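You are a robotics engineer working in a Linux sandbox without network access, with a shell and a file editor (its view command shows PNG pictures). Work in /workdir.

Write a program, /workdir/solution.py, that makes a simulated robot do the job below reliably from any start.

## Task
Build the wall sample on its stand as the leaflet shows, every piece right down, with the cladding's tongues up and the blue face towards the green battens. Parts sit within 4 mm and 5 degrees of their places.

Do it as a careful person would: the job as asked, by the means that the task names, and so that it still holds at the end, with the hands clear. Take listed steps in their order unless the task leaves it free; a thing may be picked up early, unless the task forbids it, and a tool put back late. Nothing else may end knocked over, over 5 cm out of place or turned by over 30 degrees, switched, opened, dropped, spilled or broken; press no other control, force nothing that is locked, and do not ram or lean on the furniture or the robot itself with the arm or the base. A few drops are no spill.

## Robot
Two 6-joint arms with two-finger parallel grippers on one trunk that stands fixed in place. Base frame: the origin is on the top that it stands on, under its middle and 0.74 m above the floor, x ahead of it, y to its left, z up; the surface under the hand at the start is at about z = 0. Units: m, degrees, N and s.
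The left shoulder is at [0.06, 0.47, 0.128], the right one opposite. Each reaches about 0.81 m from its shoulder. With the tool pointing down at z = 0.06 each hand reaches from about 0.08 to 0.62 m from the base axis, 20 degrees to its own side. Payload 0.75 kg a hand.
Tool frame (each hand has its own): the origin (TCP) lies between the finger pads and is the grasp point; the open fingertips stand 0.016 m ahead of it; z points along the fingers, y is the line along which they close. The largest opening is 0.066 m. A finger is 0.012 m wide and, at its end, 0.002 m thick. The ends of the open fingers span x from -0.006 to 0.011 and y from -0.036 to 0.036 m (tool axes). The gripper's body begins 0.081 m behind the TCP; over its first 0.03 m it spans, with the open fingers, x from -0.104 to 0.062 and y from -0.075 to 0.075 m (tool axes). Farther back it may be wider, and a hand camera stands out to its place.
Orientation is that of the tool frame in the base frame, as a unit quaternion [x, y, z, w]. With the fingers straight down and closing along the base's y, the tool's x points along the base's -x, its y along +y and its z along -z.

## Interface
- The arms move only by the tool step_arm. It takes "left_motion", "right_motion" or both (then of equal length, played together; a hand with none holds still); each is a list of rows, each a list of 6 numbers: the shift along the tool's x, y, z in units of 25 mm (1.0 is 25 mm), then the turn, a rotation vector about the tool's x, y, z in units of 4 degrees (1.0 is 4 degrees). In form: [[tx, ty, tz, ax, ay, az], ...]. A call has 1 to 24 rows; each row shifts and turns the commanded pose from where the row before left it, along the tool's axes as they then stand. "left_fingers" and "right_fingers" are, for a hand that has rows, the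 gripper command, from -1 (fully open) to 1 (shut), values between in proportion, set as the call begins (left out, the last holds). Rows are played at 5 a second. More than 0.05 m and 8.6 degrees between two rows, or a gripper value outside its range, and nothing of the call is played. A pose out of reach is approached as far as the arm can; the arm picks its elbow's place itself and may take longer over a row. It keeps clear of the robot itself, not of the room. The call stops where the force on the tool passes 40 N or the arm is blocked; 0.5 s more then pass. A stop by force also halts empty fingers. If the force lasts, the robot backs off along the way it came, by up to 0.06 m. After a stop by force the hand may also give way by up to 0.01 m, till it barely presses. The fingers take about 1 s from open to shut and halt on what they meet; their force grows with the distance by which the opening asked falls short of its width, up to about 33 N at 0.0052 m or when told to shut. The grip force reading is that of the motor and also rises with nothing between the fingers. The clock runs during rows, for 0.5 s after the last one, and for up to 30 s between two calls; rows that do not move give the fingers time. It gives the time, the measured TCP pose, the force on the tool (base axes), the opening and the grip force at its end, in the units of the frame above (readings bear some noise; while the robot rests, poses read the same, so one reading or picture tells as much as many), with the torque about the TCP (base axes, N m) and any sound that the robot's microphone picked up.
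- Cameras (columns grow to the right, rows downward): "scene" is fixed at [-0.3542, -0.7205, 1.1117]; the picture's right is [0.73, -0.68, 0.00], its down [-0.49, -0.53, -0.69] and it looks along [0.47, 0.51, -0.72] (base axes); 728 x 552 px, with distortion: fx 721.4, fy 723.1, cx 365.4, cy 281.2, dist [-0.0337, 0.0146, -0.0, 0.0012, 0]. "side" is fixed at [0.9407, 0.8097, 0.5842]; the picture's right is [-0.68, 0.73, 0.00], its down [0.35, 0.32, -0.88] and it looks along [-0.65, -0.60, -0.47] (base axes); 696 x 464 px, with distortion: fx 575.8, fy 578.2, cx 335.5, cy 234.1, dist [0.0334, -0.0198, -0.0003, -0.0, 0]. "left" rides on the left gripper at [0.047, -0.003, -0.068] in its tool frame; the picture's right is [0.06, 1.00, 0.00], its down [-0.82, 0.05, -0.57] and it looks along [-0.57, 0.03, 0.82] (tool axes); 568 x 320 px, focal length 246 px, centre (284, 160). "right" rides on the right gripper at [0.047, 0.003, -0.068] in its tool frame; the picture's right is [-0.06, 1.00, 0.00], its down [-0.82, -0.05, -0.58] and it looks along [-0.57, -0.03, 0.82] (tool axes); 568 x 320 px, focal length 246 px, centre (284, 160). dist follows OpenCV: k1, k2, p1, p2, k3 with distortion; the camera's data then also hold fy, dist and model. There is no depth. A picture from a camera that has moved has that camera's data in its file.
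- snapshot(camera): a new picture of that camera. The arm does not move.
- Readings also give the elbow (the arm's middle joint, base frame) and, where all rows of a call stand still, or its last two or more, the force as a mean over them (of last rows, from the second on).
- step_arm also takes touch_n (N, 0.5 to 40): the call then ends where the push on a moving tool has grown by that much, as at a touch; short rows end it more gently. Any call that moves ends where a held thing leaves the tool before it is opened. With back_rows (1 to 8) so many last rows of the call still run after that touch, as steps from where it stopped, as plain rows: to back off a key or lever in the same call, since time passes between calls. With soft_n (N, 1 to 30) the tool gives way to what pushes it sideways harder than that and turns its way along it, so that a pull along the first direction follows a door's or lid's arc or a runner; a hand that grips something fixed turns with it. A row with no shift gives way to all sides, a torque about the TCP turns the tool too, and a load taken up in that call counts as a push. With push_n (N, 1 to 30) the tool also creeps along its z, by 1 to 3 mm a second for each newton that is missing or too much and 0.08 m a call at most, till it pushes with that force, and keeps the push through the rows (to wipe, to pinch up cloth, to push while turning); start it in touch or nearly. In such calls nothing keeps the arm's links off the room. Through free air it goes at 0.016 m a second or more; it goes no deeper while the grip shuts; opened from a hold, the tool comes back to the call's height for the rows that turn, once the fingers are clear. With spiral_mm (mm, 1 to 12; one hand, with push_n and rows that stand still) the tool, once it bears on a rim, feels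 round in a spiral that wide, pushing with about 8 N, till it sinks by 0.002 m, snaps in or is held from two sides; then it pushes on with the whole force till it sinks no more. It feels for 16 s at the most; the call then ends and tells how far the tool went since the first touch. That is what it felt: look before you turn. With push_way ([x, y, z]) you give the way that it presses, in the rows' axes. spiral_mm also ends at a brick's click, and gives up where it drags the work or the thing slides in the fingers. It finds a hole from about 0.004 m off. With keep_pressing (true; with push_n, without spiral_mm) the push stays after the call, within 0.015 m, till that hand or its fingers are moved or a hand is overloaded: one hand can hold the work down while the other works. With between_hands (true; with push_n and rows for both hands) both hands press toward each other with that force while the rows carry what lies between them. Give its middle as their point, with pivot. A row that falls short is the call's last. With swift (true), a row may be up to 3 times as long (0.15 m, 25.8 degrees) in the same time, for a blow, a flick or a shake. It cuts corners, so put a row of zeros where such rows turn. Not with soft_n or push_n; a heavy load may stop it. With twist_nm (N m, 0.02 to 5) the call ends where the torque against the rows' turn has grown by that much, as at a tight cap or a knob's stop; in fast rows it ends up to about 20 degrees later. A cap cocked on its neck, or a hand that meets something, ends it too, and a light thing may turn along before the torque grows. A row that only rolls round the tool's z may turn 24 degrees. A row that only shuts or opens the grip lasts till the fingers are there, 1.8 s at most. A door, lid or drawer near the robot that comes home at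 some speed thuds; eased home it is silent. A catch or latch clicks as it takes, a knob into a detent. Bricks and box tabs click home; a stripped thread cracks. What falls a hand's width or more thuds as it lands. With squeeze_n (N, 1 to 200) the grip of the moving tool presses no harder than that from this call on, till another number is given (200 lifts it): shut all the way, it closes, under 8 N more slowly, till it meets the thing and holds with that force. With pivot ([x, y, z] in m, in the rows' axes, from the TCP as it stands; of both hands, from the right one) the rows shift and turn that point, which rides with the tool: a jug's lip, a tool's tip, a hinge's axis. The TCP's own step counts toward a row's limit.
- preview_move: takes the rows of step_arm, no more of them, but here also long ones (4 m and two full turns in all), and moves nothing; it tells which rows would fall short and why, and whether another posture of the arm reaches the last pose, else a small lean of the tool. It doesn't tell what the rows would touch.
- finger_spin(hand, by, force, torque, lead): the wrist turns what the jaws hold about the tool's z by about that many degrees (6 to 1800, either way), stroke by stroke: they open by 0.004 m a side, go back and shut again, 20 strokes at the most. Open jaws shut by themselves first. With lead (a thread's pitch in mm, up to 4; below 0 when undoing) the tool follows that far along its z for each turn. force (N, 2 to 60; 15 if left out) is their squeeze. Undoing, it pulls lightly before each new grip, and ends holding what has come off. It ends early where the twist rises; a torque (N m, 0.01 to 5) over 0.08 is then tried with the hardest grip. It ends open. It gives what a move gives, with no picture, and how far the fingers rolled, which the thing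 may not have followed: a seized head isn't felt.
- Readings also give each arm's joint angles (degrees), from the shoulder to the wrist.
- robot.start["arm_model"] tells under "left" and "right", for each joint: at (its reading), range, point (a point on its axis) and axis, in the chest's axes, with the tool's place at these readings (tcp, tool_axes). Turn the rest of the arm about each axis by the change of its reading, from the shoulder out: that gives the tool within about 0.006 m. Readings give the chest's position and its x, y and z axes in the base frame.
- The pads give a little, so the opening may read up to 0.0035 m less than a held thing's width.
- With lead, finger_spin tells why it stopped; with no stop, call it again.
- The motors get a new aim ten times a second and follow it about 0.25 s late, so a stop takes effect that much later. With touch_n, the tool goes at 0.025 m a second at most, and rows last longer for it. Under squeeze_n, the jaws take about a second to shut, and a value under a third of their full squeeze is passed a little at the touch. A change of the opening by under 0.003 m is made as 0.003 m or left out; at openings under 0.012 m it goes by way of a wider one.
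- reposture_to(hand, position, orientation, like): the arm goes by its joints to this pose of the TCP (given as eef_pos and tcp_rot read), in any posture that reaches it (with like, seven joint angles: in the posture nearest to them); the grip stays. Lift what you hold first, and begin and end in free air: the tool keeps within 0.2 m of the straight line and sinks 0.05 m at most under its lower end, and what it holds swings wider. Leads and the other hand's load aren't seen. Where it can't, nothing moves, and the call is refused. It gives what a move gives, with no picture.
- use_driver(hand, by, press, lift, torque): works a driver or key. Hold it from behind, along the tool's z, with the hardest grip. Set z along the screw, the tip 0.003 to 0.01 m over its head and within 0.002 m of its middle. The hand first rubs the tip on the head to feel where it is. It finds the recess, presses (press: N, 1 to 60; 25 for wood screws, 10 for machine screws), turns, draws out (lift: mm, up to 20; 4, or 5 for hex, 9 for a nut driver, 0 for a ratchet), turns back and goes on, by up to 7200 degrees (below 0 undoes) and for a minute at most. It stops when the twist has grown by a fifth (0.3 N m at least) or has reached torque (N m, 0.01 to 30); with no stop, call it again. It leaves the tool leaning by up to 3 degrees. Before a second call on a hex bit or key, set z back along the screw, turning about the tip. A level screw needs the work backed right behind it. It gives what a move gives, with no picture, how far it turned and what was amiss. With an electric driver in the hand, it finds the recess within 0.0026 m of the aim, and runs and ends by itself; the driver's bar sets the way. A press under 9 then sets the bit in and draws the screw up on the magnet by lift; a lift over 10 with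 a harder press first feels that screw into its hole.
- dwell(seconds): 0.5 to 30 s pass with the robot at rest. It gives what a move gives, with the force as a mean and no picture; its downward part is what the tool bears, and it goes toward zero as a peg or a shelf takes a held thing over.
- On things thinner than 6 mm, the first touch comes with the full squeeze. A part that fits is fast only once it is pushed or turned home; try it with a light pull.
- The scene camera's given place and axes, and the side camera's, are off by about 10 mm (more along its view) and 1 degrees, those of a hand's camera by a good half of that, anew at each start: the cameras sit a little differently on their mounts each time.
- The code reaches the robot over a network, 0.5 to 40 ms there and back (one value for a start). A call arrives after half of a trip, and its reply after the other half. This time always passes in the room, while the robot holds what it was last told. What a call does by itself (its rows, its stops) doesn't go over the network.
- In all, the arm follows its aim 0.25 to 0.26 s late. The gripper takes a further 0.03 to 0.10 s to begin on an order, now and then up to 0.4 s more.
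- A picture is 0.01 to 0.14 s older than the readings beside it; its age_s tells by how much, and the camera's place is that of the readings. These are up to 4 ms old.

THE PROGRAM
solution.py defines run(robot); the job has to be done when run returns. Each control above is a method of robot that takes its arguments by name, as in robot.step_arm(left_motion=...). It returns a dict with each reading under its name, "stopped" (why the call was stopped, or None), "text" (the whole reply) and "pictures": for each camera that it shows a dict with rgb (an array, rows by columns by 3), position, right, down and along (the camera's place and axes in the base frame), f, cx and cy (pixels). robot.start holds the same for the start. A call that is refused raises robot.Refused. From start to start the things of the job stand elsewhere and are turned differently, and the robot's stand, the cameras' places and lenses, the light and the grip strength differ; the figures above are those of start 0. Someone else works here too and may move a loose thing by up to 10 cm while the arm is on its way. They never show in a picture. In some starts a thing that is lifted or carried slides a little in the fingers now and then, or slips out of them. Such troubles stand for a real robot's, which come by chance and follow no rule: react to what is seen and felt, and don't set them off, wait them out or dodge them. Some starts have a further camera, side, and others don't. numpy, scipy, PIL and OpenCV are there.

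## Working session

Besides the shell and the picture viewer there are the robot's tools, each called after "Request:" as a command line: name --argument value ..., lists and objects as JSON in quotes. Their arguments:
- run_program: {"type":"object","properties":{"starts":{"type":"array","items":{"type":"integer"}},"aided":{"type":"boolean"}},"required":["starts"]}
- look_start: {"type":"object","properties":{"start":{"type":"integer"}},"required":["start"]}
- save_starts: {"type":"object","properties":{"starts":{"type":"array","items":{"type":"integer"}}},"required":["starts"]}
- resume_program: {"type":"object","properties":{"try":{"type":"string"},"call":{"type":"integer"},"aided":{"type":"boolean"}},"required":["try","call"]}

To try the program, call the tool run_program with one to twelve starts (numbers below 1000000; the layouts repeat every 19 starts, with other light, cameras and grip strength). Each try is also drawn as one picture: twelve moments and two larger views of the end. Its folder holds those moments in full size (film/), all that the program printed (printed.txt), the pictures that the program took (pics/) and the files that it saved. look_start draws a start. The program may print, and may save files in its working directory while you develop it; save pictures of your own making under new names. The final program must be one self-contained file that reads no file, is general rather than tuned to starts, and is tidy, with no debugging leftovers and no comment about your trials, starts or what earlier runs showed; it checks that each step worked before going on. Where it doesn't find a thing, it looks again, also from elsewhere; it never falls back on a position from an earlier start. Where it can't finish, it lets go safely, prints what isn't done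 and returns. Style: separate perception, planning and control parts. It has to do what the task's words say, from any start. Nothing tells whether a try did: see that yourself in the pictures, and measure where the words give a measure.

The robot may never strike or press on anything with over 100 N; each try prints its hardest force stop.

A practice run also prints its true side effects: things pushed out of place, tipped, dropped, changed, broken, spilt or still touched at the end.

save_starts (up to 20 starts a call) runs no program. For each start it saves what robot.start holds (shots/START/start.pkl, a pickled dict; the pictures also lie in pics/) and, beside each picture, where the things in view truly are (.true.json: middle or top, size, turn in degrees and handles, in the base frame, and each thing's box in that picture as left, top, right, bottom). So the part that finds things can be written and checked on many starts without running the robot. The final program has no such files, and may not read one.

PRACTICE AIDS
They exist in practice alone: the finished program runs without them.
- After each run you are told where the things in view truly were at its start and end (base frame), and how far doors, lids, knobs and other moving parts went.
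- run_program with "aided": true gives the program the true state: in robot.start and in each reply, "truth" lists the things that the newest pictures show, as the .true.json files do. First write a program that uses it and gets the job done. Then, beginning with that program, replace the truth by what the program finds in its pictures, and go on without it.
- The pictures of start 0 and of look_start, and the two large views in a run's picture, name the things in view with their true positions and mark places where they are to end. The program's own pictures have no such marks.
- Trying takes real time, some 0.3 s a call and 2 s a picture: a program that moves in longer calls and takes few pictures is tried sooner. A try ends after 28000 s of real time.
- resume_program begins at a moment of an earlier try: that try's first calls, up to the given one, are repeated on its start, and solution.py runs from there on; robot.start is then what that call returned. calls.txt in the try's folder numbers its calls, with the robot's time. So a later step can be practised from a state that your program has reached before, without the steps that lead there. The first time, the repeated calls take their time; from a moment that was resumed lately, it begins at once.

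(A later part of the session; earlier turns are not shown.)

```bash
cd /workdir; cat src/40_search.py src/45_scene.py
```

```text
# ---- Colours and the search for things -----------------------------------------------

# Warmth, greenness and brightness of each colour against the table's (logarithms): means, then spreads.
PALETTE = np.array([[0.00, 0.000, -0.05, 0.06, 0.03, 0.35], [0.08, -0.01, -0.80, 0.12, 0.04, 0.45],
                    [0.25, 0.005, -0.05, 0.11, 0.04, 0.90], [0.48, 0.020, -0.10, 0.20, 0.05, 0.90],
                    [0.80, 0.000, -0.50, 0.24, 0.05, 0.90], [0.66, 0.135, -0.25, 0.18, 0.05, 0.90],
                    [0.54, 0.145, -0.50, 0.22, 0.07, 0.90], [0.80, 0.060, -0.70, 0.18, 0.05, 1.00],
                    [-0.84, -0.01, -0.65, 0.40, 0.10, 1.00]], np.float32)
CORNER, CELL, GRID = np.array([-0.1, -0.74]), 0.004, (215, 370)
LAYERS = np.array([6, 16, 28, 42, 60, 85, 108, 132, 150, 168, 195, 235]) * MM


def shades(rgb):
    red, green, blue = np.moveaxis(np.log(rgb + 0.02), -1, 0)
    return np.stack([red - blue, green - (red + blue) / 2, (red + green + blue) / 3], -1)


def table_shade(views):
    """The commonest shade in the places where these views should show the table."""
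    points = np.mgrid[0:0.5:0.02, -0.6:0.6:0.02, 0:1].reshape(3, -1).T
    samples = np.concatenate([view.shades_at(points, MAST)[0] for view in views])
    centre = np.median(samples[samples[:, 0] < np.median(samples[:, 0])], 0)
    for _ in range(5):
        centre = np.median(samples[(np.abs(samples - centre) < [0.08, 0.04, 0.5]).all(1)], 0)
    return centre


def likeness(shade, colour):
    """From 0 to 1: how much shades, taken against the table's, look like a colour."""
    return np.exp(-0.5 * sum(np.square((shade[..., i] - PALETTE[colour, i]) / PALETTE[colour, 3 + i]) for i in range(3)))


def colour_match(views, kind, pose, occluders):
    """Of the thing's faces in sight: the number of points, their likeness to it, and the share of bare table."""
    points, colours = transform(pose, kind.skin), kind.skin_colours
    solid = Boxes.join([occluders, kind.boxes.at(pose)])
    sampled = [view.shades_at(points, solid) for view in views]
    shade = np.concatenate([shade - view.arm.table_shade for view, (shade, _) in zip(views, sampled)])
    colours = np.concatenate([colours[seen] for _, seen in sampled])
    alike, count = likeness(shade, colours), max(len(shade), 1)
    return len(shade), alike.sum() / count, np.maximum(likeness(shade, TABLE) - alike, 0).sum() / count


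class Volume:
    """For cells in layers over the table: how the pixels that they fall on look, as a mean over views."""

    def __init__(self, views):
        total = np.zeros((len(LAYERS), *GRID, len(PALETTE) + 1), np.float32)
        rows, columns = np.ogrid[:GRID[0], :GRID[1]]
        for view in views:
            shade = shades(cv2.blur(view.image, (2, 2))) - view.arm.table_shade
            sheet = np.dstack([likeness(shade, colour) for colour in range(len(PALETTE))] + [np.ones(shade.shape[:2], np.float32)])
            sheet[~view.clear_of_robot()] = 0
            for layer, height in enumerate(LAYERS):
                plane = inverse(view.camera)[:3] @ [[0, CELL, CORNER[0]], [CELL, 0, CORNER[1]], [0, 0, height], [0, 0, 1]]
                warped = cv2.warpPerspective(sheet, view.lens @ plane, GRID[::-1], flags=cv2.INTER_NEAREST | cv2.WARP_INVERSE_MAP)
                warped[plane[2, 0] * columns + plane[2, 1] * rows + plane[2, 2] < 0.03] = 0
                total[layer] += warped
        mean = np.moveaxis(total[..., :-1] / (total[..., -1:] + 0.5), -1, 0)
        self.empty = np.minimum(mean[TABLE] / 0.6, 1)
        self.solid = np.ascontiguousarray(mean - 2 * mean[TABLE])

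    def table_top(self):
        """The outline of the cells that show bare table."""
        bare = cv2.erode((self.empty[0] > 0.9).astype(np.uint8), np.ones((5, 5), np.uint8))
        count, labels, sizes, _ = cv2.connectedComponentsWithStats(bare)
        cells = np.argwhere(bare & (sizes[labels, cv2.CC_STAT_AREA] > 300))
        return cv2.convexHull((CORNER + cells * CELL).astype(np.float32))

    def take(self, boxes):
        """Marks the cells inside these boxes as explained."""
        corners = (boxes.corners().reshape(-1, 3)[:, :2] - CORNER) / CELL
        low, high = np.clip([corners.min(0), corners.max(0) + 1], 0, GRID).astype(int)
        layers, rows, columns = np.mgrid[:len(LAYERS), low[0]:high[0], low[1]:high[1]].reshape(3, -1)
        inside = boxes.distance(np.c_[CORNER + np.c_[rows, columns] * CELL, LAYERS[layers]]) < 0
        self.solid[:, layers[inside], rows[inside], columns[inside]] = -0.5

    def candidates(self, kind, rest, area, rng):
        """Peaks (score, pose) within an outline for a thing lying this way: its colours inside, table around it."""
        boxes = kind.solid.at(rest)
        reach = int(norm(boxes.corners()[..., :2]).max() / CELL) + 6
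        layers, count = (len(LAYERS), 80) if kind.grips else (3, 160)  # large things show best near the table
        cells = np.mgrid[:layers, -reach:reach + 1, -reach:reach + 1].reshape(3, -1)
        points = np.c_[cells[1] * CELL, cells[2] * CELL, LAYERS[cells[0]]]
        distances = np.array([boxes[[i]].distance(points) for i in range(len(boxes.halves))])
        colours, distance = kind.colours.take(distances.argmin(0), mode="clip"), distances.min(0)
        inside = rng.permutation(np.flatnonzero(distance < -0.001))[:count]
        around = rng.permutation(np.flatnonzero((distance > 0.004) & (distance < 0.016)))[:count]
        pad = ((0, 0), (reach, reach), (reach, reach))
        solid, empty = {c: np.pad(self.solid[c], pad) for c in kind.colours}, np.pad(self.empty, pad)
        terms = ([(solid[colours[i]][cells[0, i]], 1 / len(inside)) for i in inside]
                 + [(empty[cells[0, i]], 0.6 / len(around)) for i in around])

        yaws = np.arange(0, np.pi if kind.same(HALF_TURN @ rest, rest) else 2 * np.pi, 7.5 * DEG)
        scores = np.zeros((len(yaws), *GRID), np.float32)
        for score, yaw in zip(scores, yaws):
            offsets = np.rint(transform(turn(Z, yaw), points[np.r_[inside, around]])[:, :2] / CELL).astype(int) + reach
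            for (layer, weight), (row, column) in zip(terms, np.clip(offsets, 0, 2 * reach)):
                cv2.scaleAdd(layer[row:row + GRID[0], column:column + GRID[1]], weight, score, score)

        allowed = np.zeros(GRID, np.uint8)
        cv2.fillConvexPoly(allowed, ((area[:, 0] - CORNER) / CELL)[:, ::-1].astype(np.int32), 1)
        best = scores.max(0)
        spots = np.argwhere((best == maximum_filter(best, 13)) & (best * allowed > 0.2))
        found = []
        for spot in spots[np.argsort(-best[tuple(spots.T)])[:4]]:
            low = np.maximum(spot - 6, 0)
            near = scores[:, low[0]:spot[0] + 7, low[1]:spot[1] + 7]
            by_yaw = near.max((1, 2))
            while by_yaw.max() > best[tuple(spot)] - 0.12:
                yaw = by_yaw.argmax()
                cell = low + np.unravel_index(near[yaw].argmax(), near.shape[1:])
                found.append((by_yaw[yaw], shift([*CORNER + cell * CELL, 0]) @ turn(Z, yaws[yaw]) @ rest))
                by_yaw[np.arange(yaw - 2, yaw + 3) % len(yaws)] = -1
        return found


# ---- The scene -----------------------------------------------------------------------

LOOSE_PARTS = [INSULATION, PLATE] + [STUD] * 2 + [BATTEN] * 2 + [CLADDING] * 3
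FLAT, LEANING, ASKEW = spread([4, 4, 0.3], [0.15, 0.15, 4]), spread([4, 4, 0.8], [2, 2, 4]), spread(4, 4)
NUDGE, CREEP = spread([7, 7, 1], [1, 1, 5]), spread([0.4, 0.4, 0], [0, 0, 0.15])
GRIPPED, SLIP, WOBBLE = spread([2, 0.7, 2], [0.7, 2, 0.7]), spread([6, 0.5, 6], [0.5, 7, 0.5]), spread([0.4, 0.2, 0.4], [0.15, 0.4, 0.15])
GOOD_FIT = 0.4


class Scene:
    """What is known of the arms and the things, kept up to date from the hand cameras."""

    def __init__(self, start):
        self.belief, self.rng = Belief(), np.random.default_rng(0)
        self.arms = {hand: ArmModel(start, hand, self.belief) for hand in HANDS}
        self.bodies, self.lost = [], []
        self.missing = [STAND, LEAFLET, RACK, *SHEETS, *LOOSE_PARTS]
        self.table = None

    def other(self, arm):
        return self.arms["left" if arm.hand == "right" else "right"]

    def all_of(self, kind):
        return [body for body in self.bodies if body.kind is kind]

    def on(self, carrier):
        return [body for body in self.bodies if body.carrier is carrier]

    def things(self, *left_out):
        return Boxes.join([MAST] + [body.boxes() for body in self.bodies if body not in left_out and body.carrier not in self.lost])

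    def obstacles(self, arm):
        other = self.other(arm)
        return Boxes.join([self.things(*self.on(arm)), other.boxes(), other.foot()])

    def carried(self, arm):
        """The hand and what it holds, in the tool's axes."""
        return Boxes.join([hand_boxes(arm.opening)] + [body.kind.boxes.at(body.on_carrier()) for body in self.on(arm)])

    def lose(self, body):
        body.put(body.pose(), FLAT)
        self.bodies.remove(body)
        self.lost.append(body)
        self.missing.append(body.kind)

    # Tracking

    def track(self, view, body, extra=None):
        """Fits a body in one view, within what is known of it and an extra spread."""
        slope = relative_jacobian(view, body)
        cov = slope @ self.belief.cov @ slope.T
        if extra is not None:
            axes = adjoint(inverse(body.rest))
            cov = cov + axes * extra ** 2 @ axes.T
        return fit_pose([view], body.kind, body.pose(), cov, self.things(body), self.rng)

    def observe(self, view, bodies, may_move=False):
        """Refines the poses of these bodies; gives the quality of the fit for each one that should be in sight."""
        view.arm.moved_to(view.q)
        view.refresh()
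        qualities = {}
        for body in bodies:
            fit = self.track(view, body)
            if fit.count < 15:
                continue
            if may_move:
                doubt = SLIP if isinstance(body.carrier, ArmModel) else NUDGE
                moved = self.track(view, body, doubt)
                if moved.quality > GOOD_FIT and moved.quality > fit.quality + 0.04 + 3 / fit.count:
                    body.loosen(2 * doubt)
                    fit = moved
            if fit.quality > GOOD_FIT:
                absorb(self.belief, view, body, fit)
            qualities[body] = fit.quality
        return qualities

    def check(self, view, bodies):
        """Follows these bodies, and counts those as missing that are plainly not where they were."""
        for body, quality in self.observe(view, bodies, may_move=True).items():
            count, _, bare = colour_match([view], body.kind, body.pose(), self.things(body))
            if quality < GOOD_FIT and count >= 10 and bare > 0.4:
                self.lose(body)

    def check_table(self, view):
        self.check(view, self.on(None))

    def likeliest(self, views, kind, pose, margin, *left_out):
        """This pose, or a lookalike of it that fits better by the margin."""
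        merit = self.fit(views, kind, pose, spread(1, 1), *left_out)[0]
        for _ in range(3 if kind in LOOSE_PARTS else 0):
            rival = max((self.fit(views, kind, other, spread(5, 4), *left_out) for other in kind.lookalikes(pose)), key=lambda fit: fit[0])
            if rival[0] < merit + margin:
                break
            merit, pose = rival
        return pose

    def reconsider(self, view, body):
        """Tells from close by whether a loose body lies as was thought, and corrects it if not."""
        pose = self.likeliest([view], body.kind, body.pose(), 0.1, body)
        if not np.allclose(pose, body.pose()):
            body.put(pose, LEANING)

    def find_released(self, views, body, pose):
        """Finds a body that was let go at this pose or somewhere above it; gives the merit of the fit."""
        for view in views:
            self.observe(view, [body.carrier], may_move=True)
        heights = np.arange(0, max(body.pose()[2, 3] - pose[2, 3], 0) + 0.004, 0.008)
        fits = [self.fit(views, body.kind, raised(height) @ pose, spread([1, 1.5, 3], 1.2), body) for height in heights]
        merit, found = max(fits, key=lambda fit: fit[0])
        body.put(found, spread(1, 0.7), body.carrier)
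        for view in views:
            self.observe(view, [body])
        return merit

    # Finding

    def calibrate(self, views):
        """Finds the stand while the arms are still uncalibrated, and calibrates them on it."""
        for arm in self.arms.values():
            arm.table_shade = table_shade([view for view in views if view.arm is arm])
        volume = Volume(views)
        trials = []
        for _, pose in sorted(volume.candidates(STAND, UPRIGHT, volume.table_top(), self.rng), key=lambda c: -c[0])[:8]:
            stand = Body(STAND, self.belief, pose, FLAT * [3, 3, 1, 1, 1, 1.5])
            known = self.belief.mean.copy(), self.belief.cov.copy()
            order = sorted(views, key=lambda view: -view.share_seen(STAND, pose, MAST))
            quality = sum(q for view in order[:4] for q in self.observe(view, [stand]).values() if q > GOOD_FIT)
            trials.append((quality, stand.pose()))
            self.belief.mean, self.belief.cov = known
            self.belief.drop(stand.slot)
        quality, pose = max(trials, key=lambda trial: trial[0], default=(0, None))
        if quality > 3 * GOOD_FIT:
            stand = self.add(STAND, pose, FLAT)
            for view in sorted(views, key=lambda view: -view.share_seen(STAND, pose, MAST)):
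                self.observe(view, [stand])

    def search(self, views):
        """Looks for the missing things in these views, the large ones first, and refines those found."""
        for view in views:
            view.refresh()
        volume, before = Volume(views), list(self.bodies)
        if self.table is None:
            self.table = volume.table_top()
        for group in ([STAND, LEAFLET, RACK], SHEETS, LOOSE_PARTS):
            for thorough in (False, True):
                for body in self.bodies:
                    volume.take(body.boxes())
                found = [(*self.fit(self.best_views(views, kind, pose), kind, pose, sigma), handicap, kind)
                         for kind in dict.fromkeys(group) if kind in self.missing
                         for pose, sigma, handicap in self.proposals(kind, volume, thorough)]
                for merit, pose, _, kind in sorted(found, key=lambda match: match[2] - match[0]):
                    needed = 0.15 if not kind.grips else 0.3 if thorough else 0.42
                    clear = kind.boxes.at(pose).gap(self.things(*self.all_of(RACK))) > -0.006
                    if kind in self.missing and merit > needed and clear:
                        self.add(kind, *self.settled(kind, pose, views))
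        for view in views:
            self.observe(view, [body for body in self.bodies if body not in before])

    def proposals(self, kind, volume, thorough):
        """(pose, spread, handicap) for the likely places of a thing; a thorough search has it propped up as well."""
        peaks = [peak for rest in kind.rests for peak in volume.candidates(kind, rest, self.table, self.rng)]
        if kind is LEAFLET:
            peaks = [(score, pose) for score, pose in peaks if pose[:2, 1] @ pose[:2, 3] > 0]
        peaks.sort(key=lambda peak: -peak[0])
        yaw = np.clip(0.6 / norm(kind.boxes.halves[0]), 2.5, 9)
        for score, pose in peaks[:12 * self.missing.count(kind)]:
            handicap = 0 if kind.grips else peaks[0][0] - score
            if score > peaks[0][0] - 0.35:
                yield pose, spread([5, 5, 2], [2, 2, yaw]) if kind.grips else spread([7, 7, 1], [0.3, 0.3, yaw]), handicap
                if thorough and kind.grips:
                    yield from ((propped, spread(7, [5, 5, 8]), 0.02) for propped in kind.propped(pose))
        stances = (UPRIGHT, HALF_TURN, turn(Y, 0.13), turn(Y, -0.13))
        places = [slot @ stance for slot in RACK_SLOTS for stance in stances] if kind in SHEETS else RACK_POCKETS if kind is BATTEN else []
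        for rack in self.all_of(RACK):
            yield from ((rack.pose() @ place, spread([2, 2, 0.5], 1), 0) for place in places)

    def best_views(self, views, kind, pose):
        things = self.things()
        return sorted(views, key=lambda view: -view.share_seen(kind, pose, things))[:6]

    def fit(self, views, kind, pose, sigma, *left_out):
        """The pose near this one that fits the edges best, with its merit by edges and colours."""
        axes, things = adjoint(inverse(pose) @ kind.footing(pose)), self.things(*left_out)
        fit = fit_pose(views, kind, pose, axes * sigma ** 2 @ axes.T, things, self.rng)
        _, alike, bare = colour_match(views, kind, fit.pose, things)
        return fit.quality * np.sqrt(alike) * min(1.2 - 2.5 * bare, 1) * min(fit.count / 60, 1), fit.pose

    def settled(self, kind, pose, views):
        """The pose and its spread: flat on the table, unless the views show it leaning or lying on something."""
        views, things = self.best_views(views, kind, pose), self.things()
        pose = self.likeliest(views, kind, pose, 0.02)
        merit, flat = self.fit(views, kind, kind.levelled(pose)[0], FLAT)
        choices = [(merit + 0.04 * (kind.boxes.at(flat).gap(things) > -0.004), kind.levelled(flat)[0], FLAT)]
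        if kind.grips:
            bottom = kind.boxes.at(pose).bottom()
            for ground, sigma in ((0, LEANING), (RACK_FLOOR, LEANING), (max(bottom, RACK_FLOOR), ASKEW)):
                merit, found = self.fit(views, kind, raised(ground - bottom) @ pose, sigma)
                if kind.boxes.at(found).bottom() > -0.004:
                    choices.append((merit - 0.03 * (sigma is ASKEW), found, sigma))
        return max(choices, key=lambda choice: choice[0])[1:]

    def add(self, kind, pose, sigma):
        body = next((body for body in self.lost if body.kind is kind), None) or Body(kind, self.belief, pose, sigma)
        body.put(pose, sigma)
        self.lost = [other for other in self.lost if other is not body]
        self.missing.remove(kind)
        self.bodies.append(body)
        return body
```

```bash
cd /workdir; cat src/50_plan.py src/55_route.py
```

```text
# ======================================================================================
# Planning
# ======================================================================================

@dataclass
class Place:
    """Where a part goes, and the stops on its way there, in the stand's axes and in millimetres.

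    From the height `guided` down the stand holds it, so it can be let go there if the hand has no room lower.
    """
    kind: Kind
    stops: list
    guided: float = 0

    def pose(self):
        return shift(np.multiply(self.stops[-1], MM))

    def error(self, pose):
        """How far the part's middle is shifted and turned from this place."""
        middle = shift(self.kind.middle)
        return vector_of(inverse(self.pose() @ middle) @ pose @ middle)

    def ways(self):
        """(cost, stops in metres) for the whole way and for those that end early."""
        x, y, z = self.stops[-1]
        early = [(8 + (height - z) / 8, [*self.stops[:-1], (x, y, height)]) for height in range(z + 10, self.guided + 1, 12)]
        return [(cost, np.multiply(stops, MM)) for cost, stops in [(0, self.stops), *early]]


# In the order of the leaflet's steps.
WALL = [Place(PLASTER, [(-82.4, 0, 62), (-82.4, 0, 39), (-82.4, 0, 12)], 22),
        Place(STRAND, [(-38, 0, 100), (-64, 0, 72), (-64.5, 0, 39), (-64.5, 0, 12)], 22),
        *[Place(CLADDING, [(74.2, 0, 182), (74.2, 0, 163), (74.2, 0, z)], 120) for z in (34, 74, 114)],
        *[Place(BATTEN, [(26, y, 84), (47.5, y, 39), (47.5, y, 12)], 22) for y in (-44.7, 44.7)],
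        Place(FIBRE, [(0, 0, 100), (20, 0, 70), (20, 0, 39), (20, 0, 12)], 22),
        Place(INSULATION, [(-24, 0, 203), (-24, 0, 189), (-24, 0, 70), (-24, 0, 64)]),
        *[Place(STUD, [(-24, y * side, z) for y, z in ((60, 203), (60, 189), (60, 92), (53.5, 87), (53.5, 64))]) for side in (-1, 1)],
        Place(PLATE, [(-24, 0, 235), (-24, 0, 217), (-24, 0, 184)])]

TILTS = np.array([0] + [tilt * side for tilt in (7, 14, 21, 30, 45, 60, 75, 90) for side in (-1, 1)]) * DEG
CLOSING = {X: turn(Z, np.pi / 2) @ UPSIDE_DOWN, Y: UPSIDE_DOWN, Z: turn(X, np.pi / 2)}
SQUARE = np.zeros((1, 2))
SKEWS = np.concatenate([np.array([(15, 0), (27, 0), (38, 0), (0, 8), (0, 13), (0, 21), (0, 30)]) * side for side in (-DEG, DEG)])
APPROACH = np.array([0, 0.015, 0.035, 0.06])
REGRASP_COST = 5.0


@dataclass
class Grasps:
    """Ways to hold a thing: tool poses in its axes, the widths between the pads, and how poor each hold is."""
    tools: np.ndarray
    widths: np.ndarray
    costs: np.ndarray

    def __getitem__(self, which):
        return Grasps(self.tools[which], self.widths[which], self.costs[which])


@cache
def grasps_of(kind):
    rows = []
    for order, (axis, width, points) in enumerate(kind.grips):
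        tilts = np.arange(0, 360, 15) * DEG if axis == Z else TILTS
        for rank, point in enumerate(points):
            tools = (shift(np.multiply(point, MM)) @ CLOSING[axis] @ turn(Y, tilts)[:, None] @ [UPRIGHT, HALF_TURN]).reshape(-1, 4, 4)
            free = hand_boxes((width + 4) * MM).at(tools).gap(kind.boxes) > 0.0015
            rows += [(tool, width * MM, 0.3 * order + 0.8 * rank / len(points)) for tool in tools[free]]
    return Grasps(*map(np.array, zip(*rows)))


def pick_opening(width, skew=SQUARE[0]):
    return np.minimum(width + 0.016 + 0.027 * norm(skew), FULL_OPENING)


def release_opening(width):
    return min(width + 0.007, FULL_OPENING)


def backed_off(tools, distances):
    """Tool poses (..., distances, 4, 4) moved as nearly upward as the plane of the pads allows."""
    closing = tools[..., :3, 1]
    up = [0, 0, 1] - closing * closing[..., 2:]
    return shift((up / np.maximum(norm(up)[..., None], 0.1))[..., None, :] * np.c_[distances]) @ tools[..., None, :, :]


def skewed(tools, skew):
    """Tool poses swivelled and rolled out of square with the thing, which the shutting pads then turn."""
    level = shift(tools[..., :3, 3] - [0, 0, 0.008]) @ turn(Z, np.arctan2(tools[..., 1, 1], tools[..., 0, 1]))
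    return level @ turn(Z, skew[0]) @ turn(Y, skew[1]) @ inverse(level) @ tools


def posture_costs(arm, ways, spare=DEG):
    """How awkward each way (..., steps, 4, 4) of the tool is for the arm; infinite where it is out of reach."""
    q = arm.solve(ways)
    slack = arm.slack(q).min(-1)
    lean = np.arccos(np.clip(-ways[..., 0, 2, 2], -1, 1))
    cost = 2 * np.exp(-np.maximum(slack, 0) / (5 * DEG)) + (lean / (45 * DEG)) ** 2
    for trouble in arm.troubles:
        cost += 4 * np.exp(-np.square(norm((q - trouble)[..., :5]).min(-1) / (18 * DEG)))
    smooth = np.abs(np.diff(q, axis=-2)).max((-1, -2)) < 35 * DEG
    return np.where((slack > spare) & smooth & (np.abs(ways[..., 0, 2, 1]) < 0.55) & (lean < 100 * DEG), cost, np.inf)


def way_costs(arm, ways, openings, obstacles, least=0.001, spare=DEG):
    """posture_costs for ways (n, steps, 4, 4), raised for tight spots and infinite where the hand would touch."""
    costs = posture_costs(arm, ways, spare)
    for opening in np.unique(openings[np.isfinite(costs)]):
        which = np.isfinite(costs) & (openings == opening)
        gaps = clearance(arm, arm.solve(ways[which]).reshape(-1, 6), hand_boxes(opening), obstacles)
        gaps = gaps.reshape(which.sum(), -1).min(1)
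        costs[which] += np.where(gaps > least, 6 / (1 + np.exp(gaps / 0.002)) + 2 * np.exp(-gaps / 0.008), np.inf)
    return costs


def hold_costs(kind, poses, grasps):
    """Rises with the torque that the thing's weight has about the closing axis."""
    tools = poses @ grasps.tools
    lever = np.cross(kind.centre(poses) - tools[..., :3, 3], tools[..., :3, 1])[..., 2]
    return (lever * kind.volume / 7e-6) ** 2


@dataclass
class Move:
    """One hand's part of a transfer: how it takes the body and, unless that goes to the wall, where it sets it down."""
    cost: float
    arm: ArmModel
    body: Body
    twin: np.ndarray
    grasp: np.ndarray
    width: float
    skew: np.ndarray
    spot: np.ndarray = None

    def tool(self):
        return skewed(self.body.pose() @ self.twin @ self.grasp, self.skew)

    def opening(self):
        return pick_opening(self.width, self.skew)


class Planner:
    """Finds which hand takes a part and how, by way of the table where one hold cannot do both ends."""

    def __init__(self, scene):
        self.scene = scene

    def next_move(self, place, bodies):
        """The first move of the best plan that brings one of these bodies to the place, or None."""
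        grasps = grasps_of(place.kind)
        ends = self.ends(place, bodies)
        for skews, least in ((SQUARE, 0.001), (SQUARE, -0.005), (SKEWS, 0.001)):
            picks = [pick for body in bodies for arm in ends for pick in self.picks(arm, body, grasps, skews, least)]
            moves = [replace(pick, cost=pick.cost + ends[pick.arm][index]) for pick, index in picks]
            best = min(moves, key=lambda move: move.cost, default=None)
            if picks and best.cost > 2 * REGRASP_COST:
                moves += [move for body in bodies for move in self.regrasps([p for p, _ in picks if p.body is body], ends)]
                best = min(moves, key=lambda move: move.cost)
            if picks and np.isfinite(best.cost):
                return best
        return None

    def way_in(self, move, place):
        """The stops on the best way to the place for the body as the hand really holds it, or None."""
        held = Grasps(inverse(move.body.on_carrier())[None], np.array([move.width]), 0)
        costs = self.insertions(move.arm, place, held, [move.body], -0.001, -0.5 * DEG)[:, 0]
        return place.ways()[costs.argmin()][1] if np.isfinite(costs.min()) else None

    def spot_for(self, move, place):
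        """Where to set down the body as the hand really holds it, or None."""
        held = replace(move, cost=0, grasp=inverse(move.body.on_carrier()))
        if move.spot is not None:
            way = backed_off(move.spot @ held.grasp, APPROACH)[None]
            free = move.body.kind.boxes.at(move.spot).gap(self.scene.things(move.body)) > 0.01
            if free and np.isfinite(posture_costs(move.arm, way, -0.5 * DEG)):
                return move.spot
        return next((regrasp.spot for regrasp in self.regrasps([held], self.ends(place, [move.body]))), None)

    def push(self, body, pose):
        """The arm and the tool pose with which shut fingers best press the body down to this pose, or None."""
        high_end = np.sign(body.pose()[2, Y]) * (abs(body.pose()[2, Y]) > DEG) * 0.4 * body.kind.boxes.halves[-1, Y]
        yaw, lean, roll = np.mgrid[0:360:30, 0:31:10, 0:360:30].reshape(3, -1) * DEG
        tools = pose @ shift([0, high_end, body.kind.height]) @ turn(Z, yaw) @ turn(Y, lean) @ turn(Z, roll) @ UPSIDE_DOWN @ raised(-0.016)
        ways = raised(np.linspace(0, body.pose()[2, 3] - pose[2, 3] + 0.025, 5)) @ tools[:, None]
        options = [(cost, arm, tool) for arm in self.scene.arms.values()
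                   for cost, tool in zip(way_costs(arm, ways, np.zeros(len(ways)), self.scene.things(body)), tools)]
        cost, arm, tool = min(options, key=lambda option: option[0])
        return (arm, tool) if np.isfinite(cost) else None

    def ends(self, place, bodies):
        return {arm: self.insertions(arm, place, grasps_of(place.kind), bodies).min(0) for arm in self.scene.arms.values()}

    def insertions(self, arm, place, grasps, bodies, least=0.001, spare=DEG):
        """The cost of each way to the place (rows) with each grasp (columns)."""
        stand, obstacles = self.scene.all_of(STAND)[0].pose(), self.scene.things(*bodies)
        openings, rows = np.array([release_opening(width) for width in grasps.widths]), []
        for cost, stops in place.ways():
            legs = [stand @ shift(np.linspace(a, b, int(norm(b - a) / 0.02) + 2)) for a, b in zip(stops, stops[1:])]
            tools = np.concatenate(legs)[::-1] @ grasps.tools[:, None]
            costs = cost + way_costs(arm, tools, openings, obstacles, least, spare)
            costs[~np.isfinite(posture_costs(arm, backed_off(tools[:, 0], APPROACH[:3]), spare))] = np.inf
            rows.append(costs + np.minimum(posture_costs(arm, backed_off(tools[:, -1], [0, 0.04, 0.08])), 3))
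        return np.array(rows) + grasps.costs + hold_costs(place.kind, stand @ place.pose(), grasps)

    def picks(self, arm, body, grasps, skews, least):
        """(move, index of its grasp) for each way in which the arm can take the body from where it lies."""
        others = self.scene.things(body)
        for twin in body.kind.twins:
            pose = body.pose() @ twin
            for skew in skews:
                ways = backed_off(skewed(pose @ grasps.tools, skew), APPROACH)
                obstacles = Boxes.join([others, body.boxes()]) if skew.any() else others
                costs = way_costs(arm, ways, pick_opening(grasps.widths, skew), obstacles, least)
                costs += hold_costs(body.kind, pose, grasps) + norm(skew) / (12 * DEG)
                for index in np.flatnonzero(np.isfinite(costs)):
                    held = body.kind.boxes.at(ways[index, 0] @ inverse(grasps.tools[index]))
                    if not skew.any() or held.gap(Boxes.join([others, arm.foot()])) > 0.003:
                        yield Move(costs[index], arm, body, twin, grasps.tools[index], grasps.widths[index], skew), index

    def spots(self, body, count):
        """Random poses in which the body could rest in a free part of the table, and how crowded each one is."""
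        kind, rng = body.kind, self.scene.rng
        rests = [rest @ twin for rest in kind.rests for twin in kind.twins if kind not in SHEETS or rest is kind.rests[0]]
        places = np.c_[rng.uniform(0.1, 0.56, count), rng.uniform(-0.55, 0.55, count), np.zeros(count)]
        poses = shift(places) @ turn(Z, rng.uniform(0, 2 * np.pi, count)) @ np.array(rests)[rng.integers(len(rests), size=count)]
        room = kind.boxes.at(poses).gap(Boxes.join([self.scene.things(body), *[a.foot() for a in self.scene.arms.values()]]))
        inland = np.array([cv2.pointPolygonTest(self.scene.table, place[:2], True) for place in places])
        free = (room > 0.018) & (inland > 0.09)
        return poses[free], 4 * np.exp(-room[free] / 0.025)

    def regrasps(self, picks, ends):
        """Moves to the table from where one more move reaches the wall; failing that, ones that stand the body up."""
        if not picks:
            return
        body, obstacles = picks[0].body, self.scene.things(picks[0].body)
        kind, grasps = body.kind, grasps_of(body.kind)
        spots, crowding = self.spots(body, 2500)
        picks = sorted(picks, key=lambda pick: pick.cost)
        picks = picks[:20] + picks[20::1 + len(picks) // 40]
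        finals = [(arm, twin, index) for arm, costs in ends.items() for index in np.argsort(costs)[:16]
                  if np.isfinite(costs[index]) for twin in kind.twins]

        def costs_at(arm, poses, grasp, width, checked):
            ways = backed_off(poses @ grasp, APPROACH if checked else APPROACH[[0, -1]])
            reach = way_costs(arm, ways, np.full(len(ways), pick_opening(width)), obstacles, 0.003) if checked else posture_costs(arm, ways)
            return reach + hold_costs(kind, poses, Grasps(grasp, width, 0))

        for checked in (False, True):
            down = np.array([pick.cost + costs_at(pick.arm, spots, pick.grasp, pick.width, checked) for pick in picks])
            onward = np.min([ends[arm][i] + costs_at(arm, spots @ twin, grasps.tools[i], grasps.widths[i], checked)
                             for arm, twin, i in finals] + [np.full(len(spots), np.inf)], 0)
            stepping_stone = 40 + 10 * (np.abs(spots[:, 2, 2]) < 0.5) + 40 * norm(spots[:, :2, 3] - [0.35, 0])
            total = down.min(0) + np.minimum(onward, stepping_stone) + crowding + REGRASP_COST * (2 if kind in SHEETS else 1)
            best = np.argsort(total)[:60]
            spots, crowding = spots[best], crowding[best]
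        if len(best) and np.isfinite(total[best[0]]):
            yield replace(picks[down[:, best[0]].argmin()], cost=total[best[0]], spot=spots[0])


# ---- Routes --------------------------------------------------------------------------

HAND_POINTS = np.array([[0, 0, 0.016], [-0.1, 0, -0.1], [0, 0.075, -0.08], [0, -0.075, -0.08]])


def clearance(arm, q, carried, obstacles, enough=0.06):
    """Least distance of the arm in postures q (n, 6), with the boxes that its tool carries, from anything."""
    frames = arm.frames(q)
    placed = carried.at(frames[-1])
    least = np.minimum.reduce([placed.bottom(), placed.gap(Boxes.join([obstacles, arm.foot(), arm.foot()[[-1]].grown(0.012)]), enough),
                               arm.links(q).gap(obstacles, enough)])
    outer = carried[carried.poses[:, 2, 3] > -0.15]
    folded = np.minimum(outer.at(inverse(frames[1]) @ frames[-1]).gap(UPPER_ARM, 0.03) - 0.012,
                        outer.at(inverse(frames[3]) @ frames[-1]).gap(LOWER_ARM, 0.03) - 0.004)
    return np.where(folded < 0, np.minimum(least, folded), least)


def travel(arm, a, b):
    """How far the hand's farthest-moving point goes between postures."""
    return norm(transform(arm.pose(a), HAND_POINTS) - transform(arm.pose(b), HAND_POINTS)).max(-1)


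def rise(arm, tool, carried, obstacles, wanted):
    """How far the tool has to back off for the wanted clearance, or for the most that is within reach."""
    distances = np.arange(0, 0.2, 0.005)
    q = arm.solve(backed_off(tool, distances))
    gaps = np.minimum(clearance(arm, q, carried, obstacles), wanted)
    slack, jump = arm.slack(q), np.abs(np.diff(q, axis=0, prepend=q[:1])).max(1)
    passable = (slack > min(slack[0], DEG) - 0.1 * DEG) & (gaps > min(gaps[0], 0.003) - 0.004) & (jump < 12 * DEG)
    return distances[np.argmax(np.where(np.logical_and.accumulate(passable), gaps + 1e-3 * distances * (gaps < wanted), -1))]


def postures_between(arm, start, goal, rng, count=16):
    """Random postures along the way, most of them raised."""
    vias = start + np.clip(rng.uniform(-0.4, 1.4, (count, 1)), 0, 1) * (goal - start)
    change = rng.normal([0, -18, 0, 0, 0, 0], [9, 16, 14, 8, 6, 8], (count, 6)) * DEG * rng.uniform(0.15, 1.3, (count, 1))
    change[:, 4] -= change[:, 1] + change[:, 2]
    return np.clip(vias + change, *arm.range)


def postures_near(arm, q, rng, count=40):
    """Random postures that lead out of a tight spot, mostly upward and within the plane of the pads."""
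    size = rng.uniform(0.3, 1.5, (count, 1))
    motions = rng.normal(0, spread([90, 15, 20], [10, 18, 6]) * size)
    near = arm.solve(raised(size[:, 0] * rng.uniform(0, 0.14, count)) @ arm.pose(q) @ [pose_of(motion) for motion in motions])
    return near[(arm.slack(near) > 0) & (np.abs(near - q).max(1) < 70 * DEG)][:count // 4]


def route(arm, start, goal, carried, obstacles, rng, floor=0.0):
    """Postures that lead from start to goal in straight joint moves, as high and wide of things as can be.

    The clearance that is asked for tapers to what the two ends themselves have.
    """
    ends = np.array([start, goal])
    end_gap = clearance(arm, ends, carried, obstacles)
    end_height = carried.at(arm.pose(ends)).bottom()
    for margin, height, taper, rounds in ((0.04, 0.2, 0.2, 3), (0.028, 0, 0.1, 10), (0.018, 0, 0.05, 25), (0.01, 0, 0.02, 50)):
        def free(q):
            away = travel(arm, q[:, None], ends)
            high = carried.at(arm.pose(q)).bottom() >= np.minimum(max(height, floor), (end_height + 2 * taper * away).min(1)) - 0.004
            return high & (arm.slack(q) >= min(arm.slack(ends).min(), 0) - DEG) & (clearance(arm, q, carried, obstacles, margin) >= np.minimum(margin, (end_gap + taper * away).min(1)) - 0.002)

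        def is_open(a, b):
            line = np.linspace(a, b, int(sweep(a, b) / margin * 1.5) + 4)
            return free(line[2::5]).all() and free(line).all()

        def targets():
            q = np.concatenate([postures_between(arm, start, goal, rng), *[postures_near(arm, end, rng) for end in ends]])
            return rng.permutation(q[free(q)])[:10]

        if is_open(start, goal):
            return ends[1:]
        path = join_trees(ends, targets, free, is_open, margin, rounds, rng)
        if path is not None:
            for _ in range(4):
                path = shortened(path[::-1], is_open)
            return path[1:]
    return None


def sweep(a, b):
    """A bound on how far the arm or its load moves between postures."""
    return norm((b - a) * [0.6, 0.6, 0.5, 0.35, 0.35, 0.15])


def join_trees(ends, targets, free, is_open, spacing, rounds, rng):
    """Grows a tree of free postures from each end, towards random targets and each other, until they meet."""
    trees = [[[end]] for end in ends]  # each node is kept as the way that leads to it
    for _ in range(rounds):
        aims = targets()
        for tree, other in (trees, trees[::-1]):
            nodes, goals = np.array([way[-1] for way in tree]), np.r_[aims, [way[-1] for way in other[-3:]]]
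            parents = sweep(nodes[:, None], goals).argmin(0)
            reach = np.minimum(1, 10 * spacing / (sweep(nodes[parents], goals) + 1e-9))[:, None]
            lines = nodes[parents] + np.linspace(0.1, 1, 10)[:, None, None] * reach * (goals - nodes[parents])
            steps = np.logical_and.accumulate(free(lines.reshape(-1, 6)).reshape(10, -1)).sum(0)
            tree += [tree[parent] + [lines[count - 1 - (count < 10), i]] for i, (parent, count) in enumerate(zip(parents, steps)) if count > 1]
        apart = sweep(np.array([way[-1] for way in trees[0]])[:, None], np.array([way[-1] for way in trees[1]]))
        for pair in rng.permutation(np.argsort(apart, axis=None)[:40])[:6]:
            out, back = (tree[i] for tree, i in zip(trees, np.unravel_index(pair, apart.shape)))
            if is_open(out[-1], back[-1]):
                return np.array(out + back[::-1])
    return None


def shortened(path, is_open):
    """The path with its corners cut wherever that is free."""
    path = np.concatenate([np.linspace(a, b, int(sweep(a, b) / 0.12) + 2)[:-1] for a, b in zip(path, path[1:])] + [path[-1:]])
    corners = [0]
    while corners[-1] < len(path) - 1:
        here = corners[-1]
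        corners.append(next(i for i in range(len(path) - 1, here, -1) if i == here + 1 or is_open(path[here], path[i])))
    return path[corners]
```

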